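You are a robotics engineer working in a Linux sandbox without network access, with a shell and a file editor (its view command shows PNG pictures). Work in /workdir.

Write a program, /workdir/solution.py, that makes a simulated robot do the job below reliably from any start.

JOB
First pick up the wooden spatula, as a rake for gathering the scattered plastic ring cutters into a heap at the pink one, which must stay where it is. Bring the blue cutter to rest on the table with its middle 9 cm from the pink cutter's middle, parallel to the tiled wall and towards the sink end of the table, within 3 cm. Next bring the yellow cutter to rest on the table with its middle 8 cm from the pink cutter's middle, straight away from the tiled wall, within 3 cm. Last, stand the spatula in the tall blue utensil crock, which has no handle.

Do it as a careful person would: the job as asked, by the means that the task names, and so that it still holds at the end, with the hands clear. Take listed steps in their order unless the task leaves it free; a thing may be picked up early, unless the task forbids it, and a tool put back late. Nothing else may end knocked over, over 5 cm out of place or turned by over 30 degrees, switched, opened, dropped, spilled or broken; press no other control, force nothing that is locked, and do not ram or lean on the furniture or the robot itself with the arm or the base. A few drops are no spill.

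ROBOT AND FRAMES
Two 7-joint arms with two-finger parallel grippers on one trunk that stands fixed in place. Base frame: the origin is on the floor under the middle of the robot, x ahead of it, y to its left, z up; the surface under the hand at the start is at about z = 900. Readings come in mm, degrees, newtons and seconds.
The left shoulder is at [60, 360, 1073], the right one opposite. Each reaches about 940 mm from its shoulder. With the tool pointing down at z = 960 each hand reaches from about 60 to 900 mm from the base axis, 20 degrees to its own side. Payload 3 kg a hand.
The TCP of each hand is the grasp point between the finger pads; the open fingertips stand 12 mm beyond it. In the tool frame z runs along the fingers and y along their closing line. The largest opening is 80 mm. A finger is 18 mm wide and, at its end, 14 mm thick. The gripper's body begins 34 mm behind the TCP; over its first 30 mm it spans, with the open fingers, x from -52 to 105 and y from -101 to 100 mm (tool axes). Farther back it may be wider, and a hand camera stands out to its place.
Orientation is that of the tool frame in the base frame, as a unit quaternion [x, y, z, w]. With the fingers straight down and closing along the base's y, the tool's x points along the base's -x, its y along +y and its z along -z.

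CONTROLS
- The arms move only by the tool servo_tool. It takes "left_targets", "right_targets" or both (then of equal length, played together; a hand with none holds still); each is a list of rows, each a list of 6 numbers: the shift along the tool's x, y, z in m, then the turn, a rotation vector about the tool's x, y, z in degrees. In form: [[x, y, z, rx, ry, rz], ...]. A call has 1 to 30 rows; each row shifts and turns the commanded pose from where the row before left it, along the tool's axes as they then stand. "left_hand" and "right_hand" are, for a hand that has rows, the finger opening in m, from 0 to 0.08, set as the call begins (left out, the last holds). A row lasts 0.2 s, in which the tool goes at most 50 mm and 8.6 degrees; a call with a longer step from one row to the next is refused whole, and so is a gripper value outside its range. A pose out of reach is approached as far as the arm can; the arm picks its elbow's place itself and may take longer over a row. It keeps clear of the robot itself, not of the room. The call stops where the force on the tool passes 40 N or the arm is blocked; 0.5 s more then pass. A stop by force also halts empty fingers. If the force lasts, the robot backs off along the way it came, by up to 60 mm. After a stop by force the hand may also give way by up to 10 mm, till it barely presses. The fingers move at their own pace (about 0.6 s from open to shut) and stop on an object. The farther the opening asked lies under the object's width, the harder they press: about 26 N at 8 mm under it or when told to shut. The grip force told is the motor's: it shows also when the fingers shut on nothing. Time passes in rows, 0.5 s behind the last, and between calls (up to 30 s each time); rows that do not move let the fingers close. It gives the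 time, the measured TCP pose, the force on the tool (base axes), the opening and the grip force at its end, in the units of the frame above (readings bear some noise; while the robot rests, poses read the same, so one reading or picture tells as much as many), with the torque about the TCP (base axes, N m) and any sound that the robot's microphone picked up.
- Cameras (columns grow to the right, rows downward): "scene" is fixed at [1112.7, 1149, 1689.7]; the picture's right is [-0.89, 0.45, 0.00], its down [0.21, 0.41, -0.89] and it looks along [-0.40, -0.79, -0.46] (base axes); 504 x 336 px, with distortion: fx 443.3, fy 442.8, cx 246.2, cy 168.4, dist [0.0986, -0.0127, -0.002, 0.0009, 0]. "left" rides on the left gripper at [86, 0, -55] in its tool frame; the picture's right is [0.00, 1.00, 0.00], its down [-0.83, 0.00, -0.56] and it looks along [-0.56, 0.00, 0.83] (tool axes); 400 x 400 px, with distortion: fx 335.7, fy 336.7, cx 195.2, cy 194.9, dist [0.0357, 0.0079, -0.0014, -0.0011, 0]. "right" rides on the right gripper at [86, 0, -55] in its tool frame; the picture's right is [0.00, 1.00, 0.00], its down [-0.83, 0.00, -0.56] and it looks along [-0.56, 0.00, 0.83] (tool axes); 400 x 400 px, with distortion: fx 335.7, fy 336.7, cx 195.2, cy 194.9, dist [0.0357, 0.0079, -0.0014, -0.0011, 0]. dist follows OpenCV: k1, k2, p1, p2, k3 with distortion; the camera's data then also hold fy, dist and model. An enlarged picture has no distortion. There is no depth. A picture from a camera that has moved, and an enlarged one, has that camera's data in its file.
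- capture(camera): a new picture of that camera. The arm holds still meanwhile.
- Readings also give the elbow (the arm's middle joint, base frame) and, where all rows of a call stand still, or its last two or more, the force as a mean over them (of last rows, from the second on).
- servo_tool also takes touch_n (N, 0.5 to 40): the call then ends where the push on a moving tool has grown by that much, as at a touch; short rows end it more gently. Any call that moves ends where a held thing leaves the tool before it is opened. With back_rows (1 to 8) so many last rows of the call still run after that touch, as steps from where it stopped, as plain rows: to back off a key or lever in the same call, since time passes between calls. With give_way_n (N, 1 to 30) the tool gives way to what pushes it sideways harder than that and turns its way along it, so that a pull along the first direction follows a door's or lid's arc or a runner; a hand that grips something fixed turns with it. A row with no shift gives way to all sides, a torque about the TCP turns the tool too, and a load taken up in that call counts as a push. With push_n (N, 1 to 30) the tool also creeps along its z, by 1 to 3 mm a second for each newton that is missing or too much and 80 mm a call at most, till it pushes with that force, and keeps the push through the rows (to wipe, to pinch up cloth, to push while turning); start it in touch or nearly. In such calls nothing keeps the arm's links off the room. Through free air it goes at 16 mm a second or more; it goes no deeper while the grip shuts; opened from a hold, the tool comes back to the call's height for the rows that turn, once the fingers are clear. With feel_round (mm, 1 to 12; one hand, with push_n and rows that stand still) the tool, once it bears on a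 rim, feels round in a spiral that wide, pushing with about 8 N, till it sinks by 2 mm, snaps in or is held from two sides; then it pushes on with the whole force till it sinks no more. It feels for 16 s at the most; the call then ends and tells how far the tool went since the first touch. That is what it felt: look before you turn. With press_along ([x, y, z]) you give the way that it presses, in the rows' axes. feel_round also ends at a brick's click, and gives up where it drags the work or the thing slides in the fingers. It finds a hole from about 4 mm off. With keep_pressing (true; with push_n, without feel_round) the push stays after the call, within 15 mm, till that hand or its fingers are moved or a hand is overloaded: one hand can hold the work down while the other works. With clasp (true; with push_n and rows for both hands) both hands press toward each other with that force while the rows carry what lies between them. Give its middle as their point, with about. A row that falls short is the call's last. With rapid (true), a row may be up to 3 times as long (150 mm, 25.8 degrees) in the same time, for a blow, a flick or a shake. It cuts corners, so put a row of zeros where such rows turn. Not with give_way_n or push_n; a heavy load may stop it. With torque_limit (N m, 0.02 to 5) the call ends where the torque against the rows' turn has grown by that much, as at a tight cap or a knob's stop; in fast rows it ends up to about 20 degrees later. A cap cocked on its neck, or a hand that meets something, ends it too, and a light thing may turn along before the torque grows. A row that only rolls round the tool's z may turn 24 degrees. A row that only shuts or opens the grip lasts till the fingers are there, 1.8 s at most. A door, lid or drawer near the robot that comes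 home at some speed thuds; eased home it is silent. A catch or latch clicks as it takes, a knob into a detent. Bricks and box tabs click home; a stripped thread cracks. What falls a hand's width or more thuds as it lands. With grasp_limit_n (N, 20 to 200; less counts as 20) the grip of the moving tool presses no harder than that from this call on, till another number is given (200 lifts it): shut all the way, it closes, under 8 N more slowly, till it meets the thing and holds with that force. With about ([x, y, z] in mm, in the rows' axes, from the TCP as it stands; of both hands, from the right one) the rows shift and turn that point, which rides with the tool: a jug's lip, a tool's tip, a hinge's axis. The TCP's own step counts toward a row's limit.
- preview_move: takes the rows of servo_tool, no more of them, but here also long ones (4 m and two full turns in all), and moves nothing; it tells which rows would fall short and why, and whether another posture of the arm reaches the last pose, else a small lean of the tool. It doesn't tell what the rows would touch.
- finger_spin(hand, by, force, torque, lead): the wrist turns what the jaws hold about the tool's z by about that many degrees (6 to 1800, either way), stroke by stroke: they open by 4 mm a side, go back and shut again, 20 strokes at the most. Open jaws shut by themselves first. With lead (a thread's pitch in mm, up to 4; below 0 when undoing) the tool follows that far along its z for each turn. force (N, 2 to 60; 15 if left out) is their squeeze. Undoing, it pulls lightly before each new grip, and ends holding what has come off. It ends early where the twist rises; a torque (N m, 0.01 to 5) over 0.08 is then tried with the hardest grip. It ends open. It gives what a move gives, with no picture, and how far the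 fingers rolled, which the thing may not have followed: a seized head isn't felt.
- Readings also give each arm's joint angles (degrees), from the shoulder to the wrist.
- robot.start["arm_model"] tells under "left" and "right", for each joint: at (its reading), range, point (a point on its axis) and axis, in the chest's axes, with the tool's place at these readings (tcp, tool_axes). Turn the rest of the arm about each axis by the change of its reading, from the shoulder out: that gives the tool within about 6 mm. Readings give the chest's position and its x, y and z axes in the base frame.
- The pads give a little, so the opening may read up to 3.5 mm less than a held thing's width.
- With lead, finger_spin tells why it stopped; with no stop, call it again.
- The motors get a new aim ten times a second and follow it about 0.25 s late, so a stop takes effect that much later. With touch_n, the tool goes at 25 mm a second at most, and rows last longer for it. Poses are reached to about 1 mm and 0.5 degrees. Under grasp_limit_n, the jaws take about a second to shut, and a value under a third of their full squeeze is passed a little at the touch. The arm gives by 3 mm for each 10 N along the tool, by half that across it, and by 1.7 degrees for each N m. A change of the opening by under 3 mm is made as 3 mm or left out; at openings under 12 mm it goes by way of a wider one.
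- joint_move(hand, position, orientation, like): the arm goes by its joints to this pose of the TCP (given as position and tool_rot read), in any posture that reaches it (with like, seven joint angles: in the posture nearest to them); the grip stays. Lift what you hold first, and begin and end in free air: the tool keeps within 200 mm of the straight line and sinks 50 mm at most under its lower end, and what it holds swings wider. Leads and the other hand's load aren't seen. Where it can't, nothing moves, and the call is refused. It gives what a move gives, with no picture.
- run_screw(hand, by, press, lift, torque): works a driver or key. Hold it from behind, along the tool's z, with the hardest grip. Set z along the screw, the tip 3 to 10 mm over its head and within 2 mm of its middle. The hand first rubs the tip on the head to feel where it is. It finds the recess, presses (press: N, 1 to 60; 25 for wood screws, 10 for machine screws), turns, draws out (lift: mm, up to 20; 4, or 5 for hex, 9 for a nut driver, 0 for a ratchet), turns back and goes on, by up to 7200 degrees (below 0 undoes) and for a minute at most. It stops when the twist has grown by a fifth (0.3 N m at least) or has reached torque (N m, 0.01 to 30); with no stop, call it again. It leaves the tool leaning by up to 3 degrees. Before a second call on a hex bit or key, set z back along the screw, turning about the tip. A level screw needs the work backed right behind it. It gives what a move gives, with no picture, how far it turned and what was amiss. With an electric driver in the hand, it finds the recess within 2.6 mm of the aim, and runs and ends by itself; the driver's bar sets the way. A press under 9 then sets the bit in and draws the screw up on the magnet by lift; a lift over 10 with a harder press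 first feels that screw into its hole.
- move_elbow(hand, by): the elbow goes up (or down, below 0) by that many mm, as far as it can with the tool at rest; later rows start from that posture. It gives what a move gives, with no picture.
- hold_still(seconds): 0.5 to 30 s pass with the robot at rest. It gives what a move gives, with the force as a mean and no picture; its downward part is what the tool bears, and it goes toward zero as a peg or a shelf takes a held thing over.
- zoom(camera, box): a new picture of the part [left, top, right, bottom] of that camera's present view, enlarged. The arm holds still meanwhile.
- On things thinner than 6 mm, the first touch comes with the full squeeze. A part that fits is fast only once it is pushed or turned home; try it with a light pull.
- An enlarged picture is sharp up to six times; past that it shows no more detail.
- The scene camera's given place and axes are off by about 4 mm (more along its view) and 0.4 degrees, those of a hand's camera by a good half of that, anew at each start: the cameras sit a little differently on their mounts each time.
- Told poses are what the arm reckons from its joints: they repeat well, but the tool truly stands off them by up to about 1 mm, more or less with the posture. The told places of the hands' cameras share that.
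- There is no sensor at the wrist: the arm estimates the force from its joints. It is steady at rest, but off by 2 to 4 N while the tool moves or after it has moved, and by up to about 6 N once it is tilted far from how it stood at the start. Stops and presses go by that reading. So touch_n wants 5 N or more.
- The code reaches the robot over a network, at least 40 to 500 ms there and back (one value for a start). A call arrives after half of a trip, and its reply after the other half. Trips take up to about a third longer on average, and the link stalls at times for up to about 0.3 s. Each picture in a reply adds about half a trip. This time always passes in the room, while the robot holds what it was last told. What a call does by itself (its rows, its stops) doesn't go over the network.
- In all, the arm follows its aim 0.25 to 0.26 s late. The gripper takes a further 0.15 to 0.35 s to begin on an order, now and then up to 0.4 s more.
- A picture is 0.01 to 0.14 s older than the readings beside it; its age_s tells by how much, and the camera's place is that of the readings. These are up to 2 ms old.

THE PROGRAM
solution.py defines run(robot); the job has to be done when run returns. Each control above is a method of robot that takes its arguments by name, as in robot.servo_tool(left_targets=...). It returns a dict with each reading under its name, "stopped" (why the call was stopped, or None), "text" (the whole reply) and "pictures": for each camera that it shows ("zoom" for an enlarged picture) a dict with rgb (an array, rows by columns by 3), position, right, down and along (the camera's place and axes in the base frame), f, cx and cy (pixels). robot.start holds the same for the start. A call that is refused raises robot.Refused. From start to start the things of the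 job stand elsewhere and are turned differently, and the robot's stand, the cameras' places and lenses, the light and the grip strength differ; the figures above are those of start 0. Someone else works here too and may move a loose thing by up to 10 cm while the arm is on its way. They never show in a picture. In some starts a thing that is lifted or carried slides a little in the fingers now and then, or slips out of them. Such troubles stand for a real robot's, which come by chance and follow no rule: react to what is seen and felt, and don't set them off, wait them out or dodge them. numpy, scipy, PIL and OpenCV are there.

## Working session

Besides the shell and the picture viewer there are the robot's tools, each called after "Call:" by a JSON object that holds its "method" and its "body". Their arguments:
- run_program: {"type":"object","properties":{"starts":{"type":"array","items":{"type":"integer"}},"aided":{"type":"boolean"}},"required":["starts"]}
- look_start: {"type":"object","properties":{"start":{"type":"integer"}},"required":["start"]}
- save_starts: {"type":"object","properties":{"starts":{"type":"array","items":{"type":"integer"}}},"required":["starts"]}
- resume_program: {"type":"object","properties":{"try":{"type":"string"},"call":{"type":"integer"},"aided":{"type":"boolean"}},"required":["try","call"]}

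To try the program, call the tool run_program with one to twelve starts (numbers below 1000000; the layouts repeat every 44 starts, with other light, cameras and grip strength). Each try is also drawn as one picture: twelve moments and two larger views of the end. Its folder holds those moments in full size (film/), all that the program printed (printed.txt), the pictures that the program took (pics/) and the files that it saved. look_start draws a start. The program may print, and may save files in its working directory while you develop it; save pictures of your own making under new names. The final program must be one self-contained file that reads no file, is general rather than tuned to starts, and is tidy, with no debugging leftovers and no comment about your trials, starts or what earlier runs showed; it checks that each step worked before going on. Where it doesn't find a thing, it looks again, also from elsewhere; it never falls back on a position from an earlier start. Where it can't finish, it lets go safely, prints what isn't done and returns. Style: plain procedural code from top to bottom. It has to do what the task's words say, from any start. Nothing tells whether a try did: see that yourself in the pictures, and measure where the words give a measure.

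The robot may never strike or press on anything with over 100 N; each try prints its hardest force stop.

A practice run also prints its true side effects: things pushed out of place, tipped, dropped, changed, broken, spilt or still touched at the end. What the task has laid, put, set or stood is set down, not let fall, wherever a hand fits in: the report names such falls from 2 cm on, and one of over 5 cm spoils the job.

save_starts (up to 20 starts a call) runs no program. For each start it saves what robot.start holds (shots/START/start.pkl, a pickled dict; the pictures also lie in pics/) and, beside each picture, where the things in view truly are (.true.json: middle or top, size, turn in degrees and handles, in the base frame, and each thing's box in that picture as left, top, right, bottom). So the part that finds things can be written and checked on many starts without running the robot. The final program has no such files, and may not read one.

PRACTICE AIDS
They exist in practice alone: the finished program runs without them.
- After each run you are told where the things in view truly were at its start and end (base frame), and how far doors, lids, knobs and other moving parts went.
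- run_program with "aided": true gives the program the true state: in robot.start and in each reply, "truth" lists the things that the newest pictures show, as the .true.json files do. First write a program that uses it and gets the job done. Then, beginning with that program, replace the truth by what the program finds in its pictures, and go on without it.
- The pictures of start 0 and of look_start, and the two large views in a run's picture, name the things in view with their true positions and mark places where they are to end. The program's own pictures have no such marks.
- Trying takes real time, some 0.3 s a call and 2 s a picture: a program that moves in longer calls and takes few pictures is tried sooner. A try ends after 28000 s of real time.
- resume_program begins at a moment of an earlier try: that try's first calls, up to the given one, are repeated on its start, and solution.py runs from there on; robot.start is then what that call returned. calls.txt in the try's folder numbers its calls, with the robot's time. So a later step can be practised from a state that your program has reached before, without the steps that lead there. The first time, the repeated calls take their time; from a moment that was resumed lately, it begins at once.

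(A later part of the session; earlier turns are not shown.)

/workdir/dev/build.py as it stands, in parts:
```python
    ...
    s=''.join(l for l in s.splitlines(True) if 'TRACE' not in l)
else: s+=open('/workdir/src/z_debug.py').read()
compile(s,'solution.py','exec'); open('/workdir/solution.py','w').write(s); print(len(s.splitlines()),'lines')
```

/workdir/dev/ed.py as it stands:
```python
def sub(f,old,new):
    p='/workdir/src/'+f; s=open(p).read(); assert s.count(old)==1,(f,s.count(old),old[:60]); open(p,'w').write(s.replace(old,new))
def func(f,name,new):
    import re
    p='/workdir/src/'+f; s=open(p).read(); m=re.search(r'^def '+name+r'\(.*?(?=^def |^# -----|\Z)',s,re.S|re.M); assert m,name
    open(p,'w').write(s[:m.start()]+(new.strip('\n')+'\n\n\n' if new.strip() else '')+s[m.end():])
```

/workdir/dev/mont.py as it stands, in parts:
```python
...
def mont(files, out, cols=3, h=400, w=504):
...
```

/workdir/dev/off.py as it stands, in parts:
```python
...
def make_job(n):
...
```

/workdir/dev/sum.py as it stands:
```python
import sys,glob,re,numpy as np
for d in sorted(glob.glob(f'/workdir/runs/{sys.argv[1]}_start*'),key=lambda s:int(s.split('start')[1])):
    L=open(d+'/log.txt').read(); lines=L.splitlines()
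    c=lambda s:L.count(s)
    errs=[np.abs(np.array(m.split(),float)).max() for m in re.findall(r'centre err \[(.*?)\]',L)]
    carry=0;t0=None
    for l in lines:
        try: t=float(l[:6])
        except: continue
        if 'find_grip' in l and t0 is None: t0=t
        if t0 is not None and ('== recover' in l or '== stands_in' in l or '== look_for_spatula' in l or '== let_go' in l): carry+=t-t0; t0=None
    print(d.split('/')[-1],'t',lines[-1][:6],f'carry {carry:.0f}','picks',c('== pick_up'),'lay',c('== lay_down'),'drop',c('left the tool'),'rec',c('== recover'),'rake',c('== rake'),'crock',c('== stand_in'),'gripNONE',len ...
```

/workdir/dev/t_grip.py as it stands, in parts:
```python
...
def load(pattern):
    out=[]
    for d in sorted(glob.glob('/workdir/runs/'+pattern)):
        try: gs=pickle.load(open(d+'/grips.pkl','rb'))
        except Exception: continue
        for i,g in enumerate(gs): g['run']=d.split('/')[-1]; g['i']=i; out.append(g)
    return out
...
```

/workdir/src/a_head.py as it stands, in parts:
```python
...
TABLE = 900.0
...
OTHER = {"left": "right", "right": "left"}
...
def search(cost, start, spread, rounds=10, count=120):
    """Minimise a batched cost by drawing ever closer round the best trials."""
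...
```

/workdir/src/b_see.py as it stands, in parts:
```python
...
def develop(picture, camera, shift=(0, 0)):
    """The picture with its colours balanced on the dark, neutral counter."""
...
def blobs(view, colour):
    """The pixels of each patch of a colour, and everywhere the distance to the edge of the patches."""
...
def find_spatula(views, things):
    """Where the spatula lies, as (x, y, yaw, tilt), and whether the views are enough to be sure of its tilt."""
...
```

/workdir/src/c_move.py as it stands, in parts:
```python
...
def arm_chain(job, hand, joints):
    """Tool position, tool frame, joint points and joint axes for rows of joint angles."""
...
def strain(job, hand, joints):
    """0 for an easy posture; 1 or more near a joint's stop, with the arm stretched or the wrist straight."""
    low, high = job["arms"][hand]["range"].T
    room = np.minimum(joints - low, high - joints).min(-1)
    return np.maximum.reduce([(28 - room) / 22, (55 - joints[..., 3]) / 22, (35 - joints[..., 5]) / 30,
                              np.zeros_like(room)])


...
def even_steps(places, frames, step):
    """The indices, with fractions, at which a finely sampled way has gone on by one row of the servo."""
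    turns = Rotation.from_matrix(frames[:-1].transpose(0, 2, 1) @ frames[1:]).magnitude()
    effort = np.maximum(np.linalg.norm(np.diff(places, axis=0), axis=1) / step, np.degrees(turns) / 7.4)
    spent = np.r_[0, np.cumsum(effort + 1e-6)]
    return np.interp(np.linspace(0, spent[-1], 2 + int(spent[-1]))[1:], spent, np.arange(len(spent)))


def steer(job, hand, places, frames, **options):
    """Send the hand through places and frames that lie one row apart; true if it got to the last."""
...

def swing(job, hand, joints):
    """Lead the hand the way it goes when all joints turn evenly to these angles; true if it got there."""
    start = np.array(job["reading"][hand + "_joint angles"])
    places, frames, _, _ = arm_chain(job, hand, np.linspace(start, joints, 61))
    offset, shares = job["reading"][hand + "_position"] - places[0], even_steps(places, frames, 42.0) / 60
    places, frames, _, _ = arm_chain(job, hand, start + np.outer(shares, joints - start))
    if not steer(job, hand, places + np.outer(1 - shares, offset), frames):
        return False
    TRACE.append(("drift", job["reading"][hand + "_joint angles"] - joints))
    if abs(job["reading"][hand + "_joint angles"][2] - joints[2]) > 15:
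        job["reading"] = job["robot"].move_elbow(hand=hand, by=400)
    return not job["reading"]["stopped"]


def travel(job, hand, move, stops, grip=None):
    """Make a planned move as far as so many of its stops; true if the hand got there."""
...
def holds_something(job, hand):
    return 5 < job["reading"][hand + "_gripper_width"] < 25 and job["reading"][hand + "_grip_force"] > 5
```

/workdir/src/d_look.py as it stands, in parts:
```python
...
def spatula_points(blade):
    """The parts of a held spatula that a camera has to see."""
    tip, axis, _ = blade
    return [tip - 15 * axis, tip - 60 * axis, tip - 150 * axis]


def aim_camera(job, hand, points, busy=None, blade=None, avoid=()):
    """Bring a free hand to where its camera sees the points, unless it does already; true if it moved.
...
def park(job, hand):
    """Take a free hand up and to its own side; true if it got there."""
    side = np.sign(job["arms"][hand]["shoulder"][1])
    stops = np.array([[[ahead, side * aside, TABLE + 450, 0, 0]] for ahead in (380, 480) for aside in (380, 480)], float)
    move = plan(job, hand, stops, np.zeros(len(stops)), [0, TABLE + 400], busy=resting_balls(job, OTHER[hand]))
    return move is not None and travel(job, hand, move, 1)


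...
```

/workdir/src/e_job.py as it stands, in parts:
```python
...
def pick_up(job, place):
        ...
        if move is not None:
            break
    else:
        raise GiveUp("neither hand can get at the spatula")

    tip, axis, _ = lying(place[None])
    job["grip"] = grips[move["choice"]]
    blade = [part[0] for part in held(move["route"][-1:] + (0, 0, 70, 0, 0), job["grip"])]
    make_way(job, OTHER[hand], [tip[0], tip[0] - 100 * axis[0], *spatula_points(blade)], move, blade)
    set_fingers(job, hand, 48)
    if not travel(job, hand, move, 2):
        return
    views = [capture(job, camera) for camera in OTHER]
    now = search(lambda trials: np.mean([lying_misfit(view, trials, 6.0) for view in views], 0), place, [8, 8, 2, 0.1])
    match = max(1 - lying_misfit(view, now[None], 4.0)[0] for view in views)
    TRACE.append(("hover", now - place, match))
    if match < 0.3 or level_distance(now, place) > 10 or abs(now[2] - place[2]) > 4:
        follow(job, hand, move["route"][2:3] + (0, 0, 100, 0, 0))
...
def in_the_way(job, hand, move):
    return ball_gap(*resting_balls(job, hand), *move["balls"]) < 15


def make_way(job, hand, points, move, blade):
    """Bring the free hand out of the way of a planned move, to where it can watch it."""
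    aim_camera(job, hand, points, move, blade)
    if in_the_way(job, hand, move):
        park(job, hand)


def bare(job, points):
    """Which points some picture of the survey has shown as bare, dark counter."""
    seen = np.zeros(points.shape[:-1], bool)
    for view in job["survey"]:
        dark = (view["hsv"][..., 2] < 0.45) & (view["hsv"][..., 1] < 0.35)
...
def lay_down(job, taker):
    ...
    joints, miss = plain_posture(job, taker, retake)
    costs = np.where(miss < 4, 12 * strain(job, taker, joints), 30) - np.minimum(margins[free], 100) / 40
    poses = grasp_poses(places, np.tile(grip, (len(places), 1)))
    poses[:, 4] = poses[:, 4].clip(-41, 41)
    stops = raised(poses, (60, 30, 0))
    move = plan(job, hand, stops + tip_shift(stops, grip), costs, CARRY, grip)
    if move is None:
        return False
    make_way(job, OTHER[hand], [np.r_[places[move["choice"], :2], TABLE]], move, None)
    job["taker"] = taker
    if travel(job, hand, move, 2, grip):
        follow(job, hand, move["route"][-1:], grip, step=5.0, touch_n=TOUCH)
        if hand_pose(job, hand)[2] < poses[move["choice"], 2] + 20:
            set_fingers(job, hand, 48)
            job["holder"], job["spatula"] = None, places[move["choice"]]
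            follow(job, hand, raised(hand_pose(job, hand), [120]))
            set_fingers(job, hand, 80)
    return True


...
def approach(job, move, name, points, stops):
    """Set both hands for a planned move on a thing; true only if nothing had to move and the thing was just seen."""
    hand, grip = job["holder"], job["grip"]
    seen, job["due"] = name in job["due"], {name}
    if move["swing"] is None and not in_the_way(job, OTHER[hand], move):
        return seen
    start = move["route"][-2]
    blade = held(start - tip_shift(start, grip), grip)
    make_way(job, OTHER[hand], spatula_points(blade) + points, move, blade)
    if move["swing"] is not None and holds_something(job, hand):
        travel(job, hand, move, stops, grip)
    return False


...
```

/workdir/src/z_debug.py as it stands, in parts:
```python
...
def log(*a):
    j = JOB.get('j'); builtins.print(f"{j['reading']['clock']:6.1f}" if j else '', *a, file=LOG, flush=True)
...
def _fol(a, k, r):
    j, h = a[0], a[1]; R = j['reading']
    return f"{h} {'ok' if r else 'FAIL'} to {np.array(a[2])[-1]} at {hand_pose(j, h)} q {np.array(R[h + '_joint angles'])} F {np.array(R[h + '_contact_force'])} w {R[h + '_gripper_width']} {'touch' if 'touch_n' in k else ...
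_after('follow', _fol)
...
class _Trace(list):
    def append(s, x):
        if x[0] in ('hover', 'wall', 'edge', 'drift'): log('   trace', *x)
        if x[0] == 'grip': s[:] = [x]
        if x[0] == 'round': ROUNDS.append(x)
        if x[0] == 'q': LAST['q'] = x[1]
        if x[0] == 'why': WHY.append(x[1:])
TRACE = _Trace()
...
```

```bash
cd /workdir && cat > dev/t_drift.py <<'E'
import sys,re; sys.path.insert(0,'/workdir/dev')
from off import *
rows=[]
for d in sorted(glob.glob(f'/workdir/runs/{sys.argv[1]}_start*')):
    job=make_job(int(d.split('start')[1])%44); pre=None
    for l in open(d+'/log.txt'):
        if 'trace drift' in l: pre=np.array(re.search(r'\[(.*?)\]',l)[1].split(),float)
        if ' swing ' in l and 'dq' in l and ' ok ' in l:
            h=l.split()[3]; q=np.array(re.search(r' q \[(.*?)\]',l)[1].split(),float); dq=np.array(re.search(r'dq \[(.*?)\]',l)[1].split(),float)
            P=arm_chain(job,h,np.array([q-dq,q,q-dq+pre]))[2]
            rows.append((*np.linalg.norm(P[2]-P[0],axis=1)[[3,4]],*np.linalg.norm(P[1]-P[0],axis=1)[[3,4]],(P[2]-P[0])[3,2],(P[1]-P[0])[3,2],abs(pre[2]),abs(dq[2]),strain(job,h,(q-dq)[None])[0]*100,strain(job,h,q[None])[0]*100))
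R=np.array(rows); print(len(R),'cols: elbow pre, wrist pre, elbow post, wrist post, dz pre, dz post, q3 pre, q3 post, strain plan, strain real')
print(np.percentile(R,[0,5,50,80,95,100],axis=0)); print(R[np.argsort(-R[:,0])[:14]])
E
python3 dev/t_drift.py 019
```

```text
230 cols: elbow pre, wrist pre, elbow post, wrist post, dz pre, dz post, q3 pre, q3 post, strain plan, strain real
[[   0.    0.    0.    0. -167.  -21.    0.    0.    0.    0.]
 [   1.    1.    1.    1.  -29.   -7.    1.    1.    0.    0.]
 [  18.    7.   17.    6.   -1.   -0.   14.   12.    0.    0.]
 [  52.   14.   41.   11.    0.    0.   26.   22.    0.    0.]
 [ 167.   42.   75.   17.    1.    1.   46.   31.   23.   23.]
 [ 344.   82.  182.   45.    4.    4.   80.   51.  132.  136.]]
[[ 344.   82.   12.    5. -167.   -0.   58.    4.    0.    0.]
 [ 324.   65.    8.    1.  -94.   -0.   30.    1.    0.    0.]
 [ 296.   73.   74.   20. -122.   -8.   57.   24.    0.    0.]
 [ 293.   59.   63.    8.  -96.   -3.   40.   13.    0.    0.]
 [ 292.   76.   35.    6. -119.   -2.   57.   12.    0.    0.]
 [ 239.   43.   33.    8.  -76.   -2.   46.    9.    0.    0.]
 [ 238.   57.   56.   10.  -79.   -5.   53.   19.    0.    0.]
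 [ 200.   43.   26.    3.  -45.   -0.   33.    5.    0.    0.]
 [ 197.   42.   50.   17.  -57.   -4.   51.   25.    0.    0.]
 [ 182.   45.  182.   45.  -14.  -14.   11.   11.    0.    0.]
 [ 181.   45.   38.    6.  -37.   -2.   32.    8.    0.    0.]
 [ 170.   36.  170.   36.  -21.  -21.   14.   14.    0.    0.]
 [ 163.   41.  101.   26.  -24.   -9.   20.   13.    0.    0.]
 [ 147.   35.   74.   15.  -19.   -5.   18.    9.    0.    0.]]
```

```bash
cd /workdir && cp -r src src_v3 && cat > /tmp/e1.py <<'E'
import sys; sys.path.insert(0,'/workdir/dev')
from ed import *
func('c_move.py','swing','''
def swing(job, hand, joints):
    """Lead the hand the way it goes when all joints turn evenly to these angles; true if it got there."""
    start = np.array(job["reading"][hand + "_joint angles"])
    places, frames, _, _ = arm_chain(job, hand, np.linspace(start, joints, 61))
    offset, shares = job["reading"][hand + "_position"] - places[0], even_steps(places, frames, 42.0) / 60
    places, frames, points, _ = arm_chain(job, hand, start + np.outer(shares, joints - start))
    if not steer(job, hand, places + np.outer(1 - shares, offset), frames):
        return False
    TRACE.append(("drift", job["reading"][hand + "_joint angles"] - joints))
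    if np.linalg.norm(job["reading"][hand + "_elbow"] - points[-1, 3]) > 60:
        job["reading"] = job["robot"].move_elbow(hand=hand, by=400)
    return not job["reading"]["stopped"]
''')
func('e_job.py','make_way','''
def make_way(job, hand, points, move, blade):
    """Bring the free hand out of the way of a planned move, to where it can watch it; true if the way is free."""
    aim_camera(job, hand, points, move, blade)
    if in_the_way(job, hand, move):
        park(job, hand)
    if in_the_way(job, hand, move):
        job["failed"][OTHER[hand]].append(move["route"][2])
        return False
    return True
''')
sub('e_job.py','''    make_way(job, OTHER[hand], [tip[0], tip[0] - 100 * axis[0], *spatula_points(blade)], move, blade)
''','''    if not make_way(job, OTHER[hand], [tip[0], tip[0] - 100 * axis[0], *spatula_points(blade)], move, blade):
        return
''')
sub('e_job.py','''    make_way(job, OTHER[hand], [np.r_[places[move["choice"], :2], TABLE]], move, None)
    job["taker"] = taker
    if travel(job, hand, move, 2, grip):
''','''    job["taker"], spot = taker, np.r_[places[move["choice"], :2], TABLE]
    if make_way(job, OTHER[hand], [spot], move, None) and travel(job, hand, move, 2, grip):
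''')
sub('e_job.py','''    make_way(job, OTHER[hand], spatula_points(blade) + points, move, blade)
    if move["swing"] is not None and holds_something(job, hand):
''','''    free = make_way(job, OTHER[hand], spatula_points(blade) + points, move, blade)
    if free and move["swing"] is not None and holds_something(job, hand):
''')
sub('z_debug.py','''{(R['stopped'] or '')[:70]} {R.get('heard') or ''}"''','''{(R['stopped'] or '')[:70]} {R.get('heard') or ''}" + ('' if r or R['stopped'] else ' TEXT ' + R['text'].replace(chr(10), ' | ')[:420])''')
E
python3 /tmp/e1.py && python3 dev/build.py && python3 - <<'E'
import sys; sys.path.insert(0,'/workdir/dev')
from off import *
j=make_job(0)
for h in OTHER:
    print(j['reading'][h+'_elbow'], arm_chain(j,h,np.array([j['reading'][h+'_joint angles']]))[2][0,3])
E
nproc; free -g | head -2
```

```text
1465 lines
[118.1, 344.0, 1394.0] [ 118.  345. 1394.]
[137.1, -350.9, 1389.8] [ 136. -352. 1391.]
2
               total        used        free      shared  buff/cache   available
Mem:               3           0           3           0           0           3
```

Call:
{"method": "run_program", "body": {"starts": [44,45,46,47,49,50,53,54,55,56,58,59], "aided": true}}

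```text
start 44: the program ran to its end; ended at 227 s after 131 calls; force stops 0; side effects: none; picture: runs/020_start44/film.png
truly, at the start (base frame, mm): wooden spatula middle [528.0, 63.0, 906.0], turned -155.0 degrees; round dough cutter middle [322.0, -50.0, 917.0], turned 57.0 degrees; table right end top [834.0, -283.0, 900.0], turned -135.0 degrees; small dough cutter middle [436.0, -267.0, 917.0], turned -50.0 degrees; utensil crock middle [767.0, 376.0, 980.0], turned -50.0 degrees; large dough cutter middle [593.0, -107.0, 917.0], turned -135.0 degrees; mug middle [796.0, -350.0, 947.0], turned 165.0 degrees
truly, at the end (base frame, mm): wooden spatula middle [784.0, 347.0, 1036.0], turned 121.0 degrees; round dough cutter middle [524.0, -163.0, 917.0], turned 68.0 degrees; table right end top [834.0, -283.0, 900.0], turned -135.0 degrees; small dough cutter middle [529.0, -45.0, 917.0], turned -43.0 degrees; table front strip top [986.0, 499.0, 900.0], turned -135.0 degrees; utensil crock middle [767.0, 376.0, 980.0], turned -50.0 degrees
truly, parts that move: kettle lid turns from 0 (shut) to 82 (open) degrees: -0 at the start, -0 to -0 on the way, -0 at the end; pan cupboard door turns from 0 (shut) to 108 (open) degrees: 0 at the start, 0 to 0 on the way, 0 at the end
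Done: the pink cutter is 0 mm from its place.
Done: the blue cutter is 10 mm from its place.
Done: the yellow cutter is 7 mm from its place.
Done: the spatula stands in the crock.
clock 226.6

start 45: the program ran to its end; ended at 202 s after 104 calls; force stops 0; side effects: none; picture: runs/020_start45/film.png
truly, at the start (base frame, mm): wooden spatula middle [621.0, 214.0, 906.0], turned 49.0 degrees; round dough cutter middle [404.0, -101.0, 917.0], turned -126.0 degrees; table right end top [834.0, -354.0, 900.0], turned -135.0 degrees; small dough cutter middle [492.0, -283.0, 917.0], turned -159.0 degrees; table front strip top [986.0, 428.0, 900.0], turned -135.0 degrees; utensil crock middle [910.0, 262.0, 980.0], turned 170.0 degrees; large dough cutter middle [674.0, -101.0, 917.0], turned -135.0 degrees; mug middle [795.0, -421.0, 947.0], turned 165.0 degrees
truly, at the end (base frame, mm): wooden spatula middle [881.0, 233.0, 1043.0], turned 45.0 degrees; round dough cutter middle [610.0, -164.0, 917.0], turned -123.0 degrees; table right end top [834.0, -354.0, 900.0], turned -135.0 degrees; small dough cutter middle [616.0, -43.0, 917.0], turned -163.0 degrees; table front strip top [986.0, 428.0, 900.0], turned -135.0 degrees; utensil crock middle [910.0, 262.0, 980.0], turned 170.0 degrees
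truly, parts that move: pan cupboard door turns from 0 (shut) to 108 (open) degrees: 0 at the start, 0 to 0 on the way, 0 at the end; kettle lid turns from 0 (shut) to 82 (open) degrees: -0 at the start, -0 to -0 on the way, -0 at the end
Done: the pink cutter is 3 mm from its place.
Done: the blue cutter is 2 mm from its place.
Done: the yellow cutter is 4 mm from its place.
Done: the spatula stands in the crock.
clock 201.9

start 46: the program ran to its end; ended at 347 s after 192 calls; force stops 0; side effects: none; picture: runs/020_start46/film.png
truly, at the start (base frame, mm): wooden spatula middle [655.0, 245.0, 906.0], turned -135.0 degrees; round dough cutter middle [528.0, -52.0, 917.0], turned -36.0 degrees; table right end top [870.0, -247.0, 900.0], turned -135.0 degrees; small dough cutter middle [571.0, -214.0, 917.0], turned 131.0 degrees; table front strip top [1022.0, 534.0, 900.0], turned -135.0 degrees; utensil crock middle [773.0, 169.0, 980.0], turned -37.0 degrees; large dough cutter middle [704.0, 5.0, 917.0], turned -135.0 degrees
truly, at the end (base frame, mm): wooden spatula middle [764.0, 201.0, 1036.0], turned -75.0 degrees; round dough cutter middle [635.0, -56.0, 917.0], turned -41.0 degrees; table right end top [870.0, -247.0, 900.0], turned -135.0 degrees; small dough cutter middle [642.0, 61.0, 917.0], turned 123.0 degrees; utensil crock middle [773.0, 169.0, 980.0], turned -37.0 degrees
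truly, parts that move: kettle lid turns from 0 (shut) to 82 (open) degrees: -0 at the start, -0 to -0 on the way, -0 at the end; right table cupboard door turns from 0 (shut) to 108 (open) degrees: 0 at the start, 0 to 0 on the way, 0 at the end; kettle switch turns from 0 (shut) to 14 (open) degrees: 0 at the start, 0 to 0 on the way, 0 at the end
Done: the pink cutter is 1 mm from its place.
Done: the blue cutter is 4 mm from its place.
Done: the yellow cutter is 5 mm from its place.
Done: the spatula stands in the crock.
clock 347.1

start 47: the program ran to its end; ended at 273 s after 163 calls; force stops 0; side effects: none; picture: runs/020_start47/film.png
truly, at the start (base frame, mm): wooden spatula middle [626.0, 185.0, 906.0], turned 84.0 degrees; round dough cutter middle [443.0, -40.0, 917.0], turned -146.0 degrees; table right end top [834.0, -283.0, 900.0], turned -135.0 degrees; small dough cutter middle [618.0, -287.0, 917.0], turned -131.0 degrees; table front strip top [986.0, 499.0, 900.0], turned -135.0 degrees; utensil crock middle [955.0, 566.0, 980.0], turned -29.0 degrees; large dough cutter middle [744.0, 48.0, 917.0], turned -135.0 degrees
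truly, at the end (base frame, mm): wooden spatula middle [930.0, 528.0, 1049.0], turned 61.0 degrees; round dough cutter middle [681.0, -14.0, 917.0], turned -140.0 degrees; table right end top [834.0, -283.0, 900.0], turned -135.0 degrees; small dough cutter middle [683.0, 104.0, 917.0], turned -128.0 degrees; utensil crock middle [955.0, 566.0, 980.0], turned -29.0 degrees
truly, parts that move: pan cupboard door turns from 0 (shut) to 108 (open) degrees: 0 at the start, 0 to 0 on the way, 0 at the end; kettle lid turns from 0 (shut) to 82 (open) degrees: -0 at the start, -0 to -0 on the way, -0 at the end
Done: the pink cutter is 1 mm from its place.
Done: the blue cutter is 3 mm from its place.
Done: the yellow cutter is 5 mm from its place.
Done: the spatula stands in the crock.
clock 273.1

start 49: the program ran to its end; ended at 229 s after 111 calls; force stops 0; side effects: none; picture: runs/020_start49/film.png
truly, at the start (base frame, mm): wooden spatula middle [391.0, 54.0, 906.0], turned 11.0 degrees; round dough cutter middle [386.0, -291.0, 917.0], turned -71.0 degrees; table right end top [840.0, -260.0, 900.0], turned -90.0 degrees; small dough cutter middle [614.0, -317.0, 917.0], turned -78.0 degrees; table front strip top [395.0, 400.0, 900.0], turned -90.0 degrees; utensil crock middle [353.0, 498.0, 980.0], turned 113.0 degrees; large dough cutter middle [554.0, -75.0, 917.0], turned -90.0 degrees
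truly, at the end (base frame, mm): wooden spatula middle [365.0, 460.0, 1043.0], turned 105.0 degrees; round dough cutter middle [551.0, -172.0, 917.0], turned -80.0 degrees; table right end top [840.0, -260.0, 900.0], turned -90.0 degrees; small dough cutter middle [469.0, -56.0, 917.0], turned -87.0 degrees; table front strip top [395.0, 400.0, 900.0], turned -90.0 degrees; utensil crock middle [353.0, 498.0, 980.0], turned 113.0 degrees
truly, parts that move: kettle lid turns from 0 (shut) to 82 (open) degrees: -0 at the start, -0 to -0 on the way, -0 at the end
Done: the pink cutter is 3 mm from its place.
Done: the blue cutter is 6 mm from its place.
Done: the yellow cutter is 19 mm from its place.
Done: the spatula stands in the crock.
clock 228.9

start 50: the program ran to its end; ended at 334 s after 213 calls; force stops 0; side effects: none; picture: runs/020_start50/film.png
truly, at the start (base frame, mm): wooden spatula middle [620.0, 62.0, 906.0], turned 126.0 degrees; round dough cutter middle [415.0, -93.0, 917.0], turned 41.0 degrees; table right end top [834.0, -283.0, 900.0], turned -135.0 degrees; small dough cutter middle [564.0, -378.0, 917.0], turned 56.0 degrees; table front strip top [986.0, 499.0, 900.0], turned -135.0 degrees; utensil crock middle [829.0, 243.0, 980.0], turned 137.0 degrees
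truly, at the end (base frame, mm): wooden spatula middle [808.0, 208.0, 1042.0], turned 62.0 degrees; round dough cutter middle [522.0, -162.0, 917.0], turned 47.0 degrees; table right end top [834.0, -283.0, 900.0], turned -135.0 degrees; small dough cutter middle [522.0, -47.0, 917.0], turned 52.0 degrees; utensil crock middle [829.0, 243.0, 980.0], turned 137.0 degrees
truly, parts that move: kettle switch turns from 0 (shut) to 14 (open) degrees: 0 at the start, 0 to 0 on the way, 0 at the end; kettle lid turns from 0 (shut) to 82 (open) degrees: -0 at the start, -0 to -0 on the way, -0 at the end
Done: the pink cutter is 1 mm from its place.
Done: the blue cutter is 7 mm from its place.
Done: the yellow cutter is 5 mm from its place.
Done: the spatula stands in the crock.
clock 334.1

start 53: the program ran to its end; ended at 59 s after 40 calls; force stops 0; side effects: none; picture: runs/020_start53/film.png
truly, at the start (base frame, mm): wooden spatula middle [686.0, 207.0, 906.0], turned 25.0 degrees; round dough cutter middle [465.0, -38.0, 917.0], turned -25.0 degrees; table right end top [905.0, -283.0, 900.0], turned -135.0 degrees; small dough cutter middle [589.0, -213.0, 917.0], turned 61.0 degrees; table front strip top [1057.0, 499.0, 900.0], turned -135.0 degrees; utensil crock middle [956.0, 365.0, 980.0], turned 126.0 degrees; sponge middle [774.0, -449.0, 916.0]; mug middle [866.0, -350.0, 947.0], turned 165.0 degrees
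truly, at the end (base frame, mm): wooden spatula middle [686.0, 207.0, 906.0], turned 25.0 degrees; round dough cutter middle [465.0, -38.0, 917.0], turned -25.0 degrees; table right end top [905.0, -283.0, 900.0], turned -135.0 degrees; small dough cutter middle [589.0, -213.0, 917.0], turned 61.0 degrees; table front strip top [1057.0, 499.0, 900.0], turned -135.0 degrees; utensil crock middle [956.0, 365.0, 980.0], turned 126.0 degrees
Stopped: the spatula is not to be seen on the counter.
Done: the pink cutter is 3 mm from its place.
Not done: the blue cutter is 232 mm from its place.
Not done: the yellow cutter is 277 mm from its place.
Not done: the spatula does not stand in the crock.
clock 58.9

start 54: the program ran to its end; ended at 307 s after 146 calls; force stops 0; side effects: none; picture: runs/020_start54/film.png
truly, at the start (base frame, mm): wooden spatula middle [705.0, 270.0, 906.0], turned 38.0 degrees; round dough cutter middle [491.0, 105.0, 917.0], turned 49.0 degrees; table right end top [870.0, -247.0, 900.0], turned -135.0 degrees; small dough cutter middle [602.0, -141.0, 917.0], turned -141.0 degrees; table front strip top [1022.0, 534.0, 900.0], turned -135.0 degrees; utensil crock middle [862.0, 472.0, 980.0], turned 23.0 degrees
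truly, at the end (base frame, mm): wooden spatula middle [856.0, 437.0, 1038.0], turned 76.0 degrees; round dough cutter middle [740.0, 67.0, 917.0], turned 46.0 degrees; table right end top [870.0, -247.0, 900.0], turned -135.0 degrees; small dough cutter middle [747.0, 184.0, 917.0], turned -134.0 degrees; table front strip top [1022.0, 534.0, 900.0], turned -135.0 degrees; utensil crock middle [862.0, 472.0, 980.0], turned 23.0 degrees
truly, parts that move: pan cupboard door turns from 0 (shut) to 108 (open) degrees: 0 at the start, 0 to 0 on the way, 0 at the end
Done: the pink cutter is 0 mm from its place.
Done: the blue cutter is 7 mm from its place.
Done: the yellow cutter is 4 mm from its place.
Done: the spatula stands in the crock.
clock 306.9

start 55: the program ran to its end; ended at 261 s after 125 calls; force stops 0; side effects: none; picture: runs/020_start55/film.png
truly, at the start (base frame, mm): wooden spatula middle [670.0, 190.0, 906.0], turned 93.0 degrees; round dough cutter middle [488.0, 8.0, 917.0], turned -134.0 degrees; table right end top [834.0, -283.0, 900.0], turned -135.0 degrees; small dough cutter middle [622.0, -234.0, 917.0], turned -141.0 degrees; table front strip top [986.0, 499.0, 900.0], turned -135.0 degrees; utensil crock middle [842.0, 334.0, 980.0], turned -109.0 degrees
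truly, at the end (base frame, mm): wooden spatula middle [821.0, 300.0, 1043.0], turned 61.0 degrees; round dough cutter middle [709.0, -52.0, 917.0], turned -139.0 degrees; table right end top [834.0, -283.0, 900.0], turned -135.0 degrees; small dough cutter middle [718.0, 70.0, 917.0], turned -135.0 degrees; table front strip top [986.0, 499.0, 900.0], turned -135.0 degrees; utensil crock middle [842.0, 334.0, 980.0], turned -109.0 degrees
truly, parts that move: kettle switch turns from 0 (shut) to 14 (open) degrees: 0 at the start, 0 to 0 on the way, 0 at the end
Done: the pink cutter is 0 mm from its place.
Done: the blue cutter is 5 mm from its place.
Done: the yellow cutter is 4 mm from its place.
Done: the spatula stands in the crock.
clock 260.4

start 56: the program ran to its end; ended at 257 s after 141 calls; force stops 0; side effects: none; picture: runs/020_start56/film.png
truly, at the start (base frame, mm): wooden spatula middle [636.0, 107.0, 906.0], turned 61.0 degrees; round dough cutter middle [378.0, -5.0, 917.0], turned 43.0 degrees; table right end top [834.0, -283.0, 900.0], turned -135.0 degrees; small dough cutter middle [504.0, -278.0, 917.0], turned 56.0 degrees; table front strip top [986.0, 499.0, 900.0], turned -135.0 degrees; utensil crock middle [854.0, 325.0, 980.0], turned 68.0 degrees
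truly, at the end (base frame, mm): wooden spatula middle [834.0, 291.0, 1042.0], turned 61.0 degrees; round dough cutter middle [668.0, -76.0, 917.0], turned 52.0 degrees; table right end top [834.0, -283.0, 900.0], turned -135.0 degrees; small dough cutter middle [673.0, 42.0, 917.0], turned 67.0 degrees; utensil crock middle [854.0, 325.0, 980.0], turned 68.0 degrees
truly, parts that move: kettle switch turns from 0 (shut) to 14 (open) degrees: 0 at the start, 0 to 0 on the way, 0 at the end; pan cupboard door turns from 0 (shut) to 108 (open) degrees: 0 at the start, 0 to 0 on the way, 0 at the end; kettle lid turns from 0 (shut) to 82 (open) degrees: -0 at the start, -0 to -0 on the way, -0 at the end
Done: the pink cutter is 4 mm from its place.
Done: the blue cutter is 8 mm from its place.
Done: the yellow cutter is 8 mm from its place.
Done: the spatula stands in the crock.
clock 256.5

start 58: the program ran to its end; ended at 248 s after 135 calls; force stops 0; side effects: none; picture: runs/020_start58/film.png
truly, at the start (base frame, mm): wooden spatula middle [586.0, 168.0, 906.0], turned -158.0 degrees; round dough cutter middle [407.0, 48.0, 917.0], turned 58.0 degrees; table right end top [834.0, -283.0, 900.0], turned -135.0 degrees; small dough cutter middle [448.0, -242.0, 917.0], turned 145.0 degrees; utensil crock middle [841.0, 278.0, 980.0], turned -15.0 degrees; large dough cutter middle [609.0, -95.0, 917.0], turned -135.0 degrees
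truly, at the end (base frame, mm): wooden spatula middle [833.0, 316.0, 1042.0], turned -76.0 degrees; round dough cutter middle [540.0, -158.0, 917.0], turned 54.0 degrees; table right end top [834.0, -283.0, 900.0], turned -135.0 degrees; small dough cutter middle [547.0, -37.0, 917.0], turned 126.0 degrees; table front strip top [986.0, 499.0, 900.0], turned -135.0 degrees; utensil crock middle [841.0, 278.0, 980.0], turned -15.0 degrees
truly, parts that move: kettle switch turns from 0 (shut) to 14 (open) degrees: 0 at the start, 0 to 0 on the way, 0 at the end; kettle lid turns from 0 (shut) to 82 (open) degrees: -0 at the start, -0 to -0 on the way, -0 at the end
Done: the pink cutter is 4 mm from its place.
Done: the blue cutter is 3 mm from its place.
Done: the yellow cutter is 5 mm from its place.
Done: the spatula stands in the crock.
clock 247.7

start 59: the program ran to its end; ended at 550 s after 364 calls; force stops 0; side effects: none; picture: runs/020_start59/film.png
truly, at the start (base frame, mm): wooden spatula middle [663.0, 218.0, 906.0], turned 136.0 degrees; round dough cutter middle [495.0, 79.0, 917.0], turned -151.0 degrees; table right end top [834.0, -283.0, 900.0], turned -135.0 degrees; small dough cutter middle [488.0, -191.0, 917.0], turned 114.0 degrees; utensil crock middle [902.0, 506.0, 980.0], turned -29.0 degrees
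truly, at the end (base frame, mm): wooden spatula middle [886.0, 477.0, 1036.0], turned 61.0 degrees; round dough cutter middle [697.0, -55.0, 917.0], turned -144.0 degrees; table right end top [834.0, -283.0, 900.0], turned -135.0 degrees; small dough cutter middle [716.0, 73.0, 917.0], turned 112.0 degrees; utensil crock middle [902.0, 506.0, 980.0], turned -28.0 degrees
truly, parts that move: kettle switch turns from 0 (shut) to 14 (open) degrees: 0 at the start, 0 to 0 on the way, 0 at the end; kettle lid turns from 0 (shut) to 82 (open) degrees: -0 at the start, -0 to -0 on the way, -0 at the end
Done: the pink cutter is 1 mm from its place.
Done: the blue cutter is 5 mm from its place.
Done: the yellow cutter is 11 mm from its place.
Done: the spatula stands in the crock.
clock 550.1
```

```bash
cd /workdir && python3 dev/sum.py 020; ls runs/020_start53/pics | head -40; grep -n "find_spatula\|capture" runs/020_start53/log.txt | head -50; cat dev/mont.py
```

```text
020_start44 t  226.6 carry 141 picks 1 lay 0 drop 0 rec 0 rake 13 crock 2 gripNONE 1 planNONE 0 FAIL 0 err [1. 3.] 
020_start45 t  201.9 carry 116 picks 1 lay 0 drop 0 rec 0 rake 11 crock 2 gripNONE 0 planNONE 0 FAIL 0 err [4. 6.] 
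020_start46 t  347.1 carry 257 picks 2 lay 0 drop 1 rec 0 rake 31 crock 2 gripNONE 0 planNONE 0 FAIL 1 err [1. 6.] 
020_start47 t  273.1 carry 164 picks 2 lay 0 drop 1 rec 1 rake 15 crock 3 gripNONE 1 planNONE 0 FAIL 3 err [ 3. 10.] 
020_start49 t  228.9 carry 126 picks 1 lay 0 drop 0 rec 0 rake 12 crock 2 gripNONE 0 planNONE 0 FAIL 0 err [2. 5.] 
020_start50 t  334.1 carry 234 picks 3 lay 1 drop 0 rec 0 rake 22 crock 2 gripNONE 1 planNONE 1 FAIL 4 err [3. 8.] 
020_start53 t   58.9 carry 0 picks 0 lay 0 drop 0 rec 0 rake 0 crock 0 gripNONE 0 planNONE 0 FAIL 0 err  
020_start54 t  306.9 carry 211 picks 1 lay 0 drop 0 rec 0 rake 17 crock 2 gripNONE 2 planNONE 0 FAIL 0 err [2. 5.] 
020_start55 t  260.4 carry 174 picks 1 lay 0 drop 0 rec 0 rake 14 crock 2 gripNONE 0 planNONE 0 FAIL 0 err [3. 5.] 
020_start56 t  256.5 carry 175 picks 1 lay 0 drop 0 rec 0 rake 18 crock 2 gripNONE 0 planNONE 0 FAIL 0 err [2. 7.] 
020_start58 t  247.7 carry 163 picks 1 lay 0 drop 0 rec 0 rake 17 crock 2 gripNONE 0 planNONE 0 FAIL 0 err [ 2. 10.] 
020_start59 t  550.1 carry 454 picks 2 lay 0 drop 1 rec 0 rake 69 crock 2 gripNONE 37 planNONE 0 FAIL 0 err [2. 8.] 
000_left.json
000_left.png
000_right.json
000_right.png
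000_scene.json
000_scene.png
002_left.json
002_left.png
004_right.json
004_right.png
007_left.json
007_left.png
009_right.json
009_right.png
012_left.json
012_left.png
014_left.json
014_left.png
017_left.json
017_left.png
019_left.json
019_left.png
023_right.json
023_right.png
026_right.json
026_right.png
027_right.json
027_right.png
031_right.json
031_right.png
032_scene.json
032_scene.png
034_right.json
034_right.png
035_right.json
035_right.png
036_right.json
036_right.png
039_left.json
039_left.png
3:   1.6    capture left call 2
5:   3.6    capture right call 4
7:   6.2    capture left call 6
9:   8.7    capture right call 8
19:  13.5    capture left call 10
25:  16.4    capture left call 12
29:  19.4    capture left call 14
33:  24.1    capture left call 16
41:  31.0    capture right call 19
45:  34.5    capture right call 21
47:  34.5    capture right call 22
54:  38.5    find_spatula 0.64s 13 views (array([ 597., -170., -102.,  -20.]), False)
59:  42.3    capture right call 25
61:  42.3    find_spatula 0.01s 1 views (None, False)
62:  42.3    capture scene call 26
63:  42.3    find_spatula 0.19s 1 views (array([ 577., -219.,  121.,    0.]), True)
66:  44.4    capture right call 28
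68:  44.4    find_spatula 0.01s 1 views (None, False)
70:  44.4    capture right call 29
72:  44.4    find_spatula 0.01s 1 views (None, False)
74:  44.4    capture right call 30
76:  44.4    find_spatula 0.01s 1 views (None, False)
80:  48.1    capture left call 32
82:  48.1    find_spatula 0.01s 1 views (None, False)
86:  50.1    capture left call 34
88:  50.1    find_spatula 0.10s 1 views (None, False)
92:  52.0    capture left call 36
94:  52.0    find_spatula 0.01s 1 views (None, False)
97:  53.7    capture left call 38
99:  53.7    find_spatula 0.00s 1 views (None, False)
import sys, cv2, numpy as np, os
def mont(files, out, cols=3, h=400, w=504):
    ims=[]
    for f in files:
        i=cv2.imread(f) if isinstance(f,str) else f
        s=min(h/i.shape[0], w/i.shape[1])
        i=cv2.resize(i,None,fx=s,fy=s,interpolation=cv2.INTER_AREA if s<1 else cv2.INTER_CUBIC)
        c=np.zeros((h,w,3),np.uint8); c[:i.shape[0],:i.shape[1]]=i[:h,:w]
        if isinstance(f,str): cv2.putText(c,os.path.basename(f),(3,14),0,0.5,(255,0,255),1)
        ims.append(c)
    while len(ims)%cols: ims.append(ims[0]*0)
    cv2.imwrite(out,np.vstack([np.hstack(ims[i:i+cols]) for i in range(0,len(ims),cols)]))
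if __name__=='__main__':
    mont(sys.argv[5:], sys.argv[1], int(sys.argv[2]), int(sys.argv[3]), int(sys.argv[4]))
```

```bash
cd /workdir && P=runs/020_start53/pics; python3 dev/mont.py dev/m.png 3 400 400 $P/000_left.png $P/000_right.png $P/000_scene.png $P/002_left.png $P/007_left.png $P/019_left.png $P/027_right.png $P/036_right.png $P/039_left.png; ls $P | tail -8; cat dev/colors.py | head -50; ls shots | wc -l
```

```text
039_left.json
039_left.png
041_left.json
041_left.png
043_left.json
043_left.png
046_left.json
046_left.png
import sys; sys.path.insert(0,'/workdir/dev')
from overview import *
import os
def project(pic,P):
    d=np.asarray(P,float)-pic['position']; z=d@pic['along']
    x,y=d@pic['right']/z,d@pic['down']/z; r2=x*x+y*y; k=pic['dist']; s=1+k[0]*r2+k[1]*r2*r2
    return np.stack([pic['cx']+pic['f']*x*s,pic['cy']+pic['fy']*y*s],-1)
S={k:[] for k in ['pink','blue','yellow','wood','crock','light','dark']}
rng={'pink':(155,175,80),'blue':(88,104,100),'yellow':(15,30,120),'wood':(8,22,70),'crock':(100,120,100)}
names={'pink':'large dough cutter','blue':'round dough cutter','yellow':'small dough cutter','wood':'wooden spatula','crock':'utensil crock'}
for s in sorted(map(int,os.listdir('shots'))):
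    d=load(s)
    for cam,pic in d['pictures'].items():
        T={t['name']:t for t in json.load(open(f'shots/{s}/pics/000_{cam}.true.json'))['things']}
        hsv=cv2.cvtColor(cv2.GaussianBlur(pic['rgb'],(0,0),0.7),cv2.COLOR_RGB2HSV)
        for k,n in names.items():
            if n in T and 'box' in T[n]:
                l,t,r,b=np.maximum(T[n]['box'],0); h=hsv[t:b,l:r].reshape(-1,3).astype(float)
                lo,hi,sm=rng[k]
                h=h[(h[:,0]>=lo)&(h[:,0]<=hi)&(h[:,1]>sm)&(h[:,2]>60)]
                if len(h)>80: S[k].append(np.percentile(h,[10,50,90],axis=0).T.ravel())
        h=hsv.reshape(-1,3).astype(float)
        a=h[(h[:,2]>110)&(h[:,1]<110)&(h[:,0]<35)]
        if len(a)>500: S['light'].append(np.percentile(a,[10,50,97],axis=0).T.ravel())
        if cam=='right':
            a=hsv[20:200].reshape(-1,3).astype(float); S['dark'].append(np.percentile(a,[10,50,70],axis=0).T.ravel())
np.set_printoptions(precision=0,suppress=True,linewidth=200)
for k,v in S.items():
    v=np.array(v); print(k,len(v)); print(' min',v.min(0)); print(' med',np.median(v,0)); print(' max',v.max(0))
ims=[load(s)['pictures'][c]['rgb'][...,::-1] for s in range(44,56) for c in ('left','right')]
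from mont import mont
mont(ims,'dev/m.png',6,250,250)
40
```

View /workdir/dev/m.png

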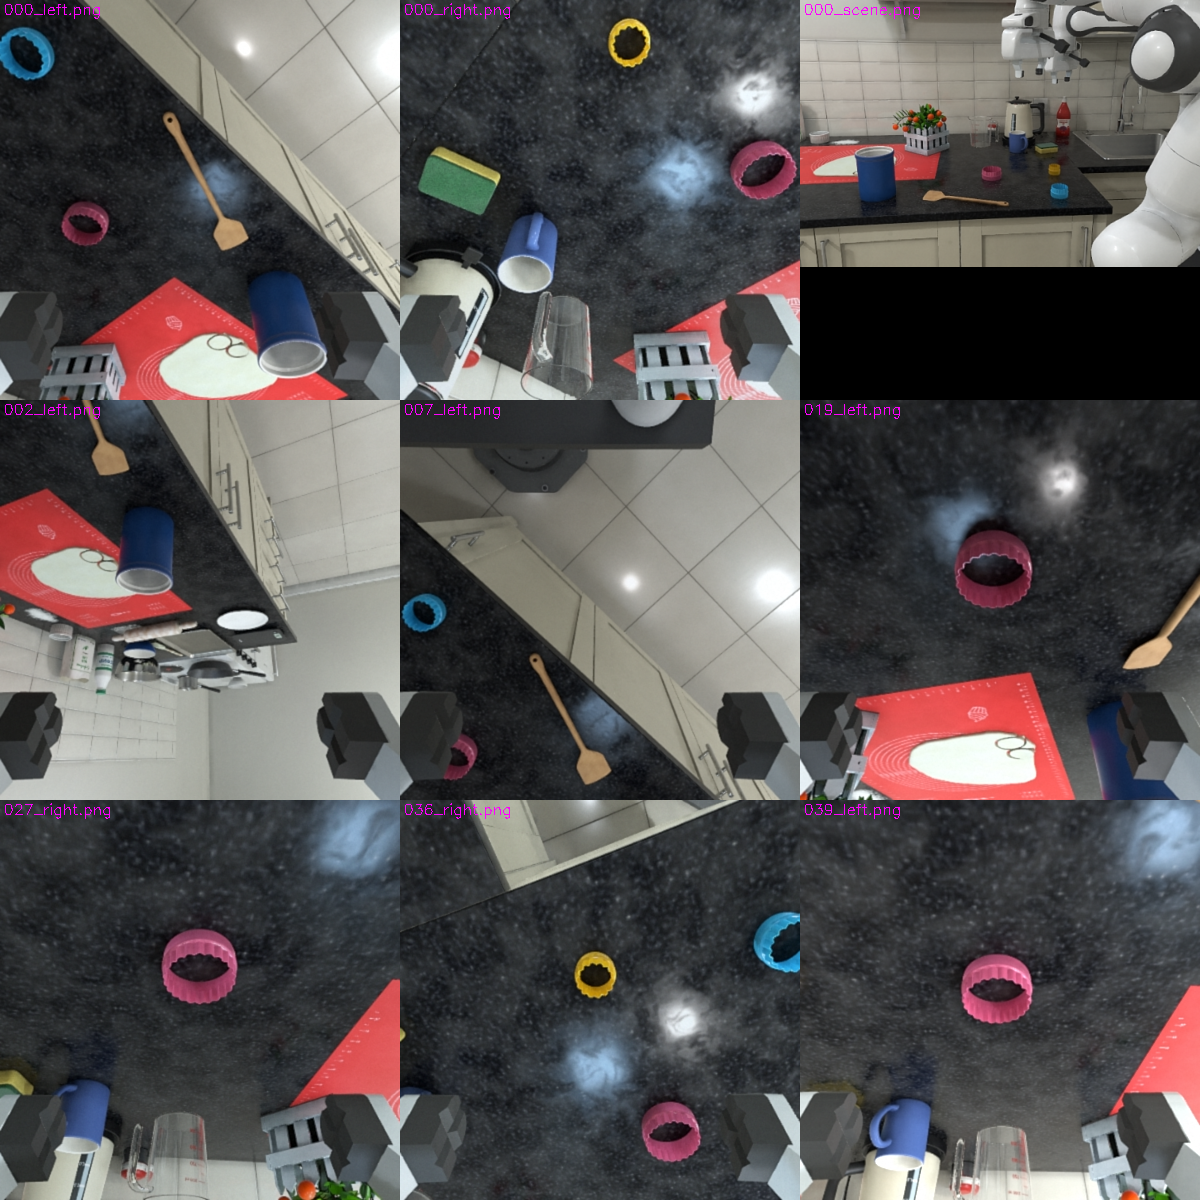

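```bash
cd /workdir && cat > dev/pics.py <<'E'
import sys,json; sys.path.insert(0,'/workdir/dev')
from off import *
def load_pic(f):
    j=json.load(open(f[:-4]+'.json')); j=j.get('camera',j) if isinstance(j.get('camera'),dict) else j
    j['rgb']=cv2.imread(f)[...,::-1].copy(); return j
def view_of(f): return develop(load_pic(f),f.split('_')[-1][:-4])
E
cat runs/020_start53/pics/007_left.json | head -c 600; python3 - <<'E'
import sys; sys.path.insert(0,'/workdir/dev')
from pics import *
from mont import mont
np.set_printoptions(precision=2)
ims=[]
for n in ['000_left','007_left','000_scene','002_left','004_right','009_right']:
    f=f'/workdir/runs/020_start53/pics/{n}.png'; v=view_of(f)
    p,d=blobs(v,'wood'); im=cv2.imread(f); im[d<0]=(0,255,0); ims.append(im)
    print(n,[len(x) for x in p],find_spatula([v],{}))
    if n=='007_left': print(v['hsv'][360:375:4,188:200:4].reshape(-1,3), v['hsv'][300,150:160])
mont(ims,'/workdir/dev/m.png',3,400,400)
E
```

```text
{"position": [287.0, 260.9, 1481.0], "right": [0.0001, 1.0, -0.0052], "down": [0.9696, 0.0012, 0.2446], "along": [0.2446, -0.005, -0.9696], "f": 335.7, "cx": 195.2, "cy": 194.9, "fy": 336.7, "dist": [0.0357, 0.0079, -0.0014, -0.0011, 0], "model": "radial", "age_s": 0.128}000_left [1926] (array([679.88, 203.06,  24.77,   0.  ]), True)
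007_left [1859] (array([678.98, 203.27,  24.87,   0.  ]), True)
[[31.53  0.45  0.69]
 [31.59  0.45  0.69]
 [31.49  0.46  0.69]
 [30.84  0.45  0.67]
 [31.1   0.47  0.66]
 [31.29  0.46  0.67]
 [31.38  0.45  0.67]
 [30.96  0.46  0.65]
 [31.1   0.45  0.68]
 [30.72  0.45  0.66]
 [31.85  0.46  0.67]
 [30.77  0.46  0.67]] [[346.26   0.05   0.1 ]
 [ 21.44   0.24   0.12]
 [ 27.52   0.41   0.19]
 [ 29.7    0.43   0.33]
 [ 29.74   0.43   0.48]
 [ 29.83   0.44   0.57]
 [ 29.86   0.46   0.59]
 [ 29.36   0.47   0.58]
 [ 28.74   0.47   0.54]
 [ 28.92   0.47   0.47]]
000_scene [757, 97] (array([ 575.65, -210.41,  118.27,    0.  ]), True)
002_left [1382] (None, False)
004_right [] (None, False)
009_right [68] (None, False)
```

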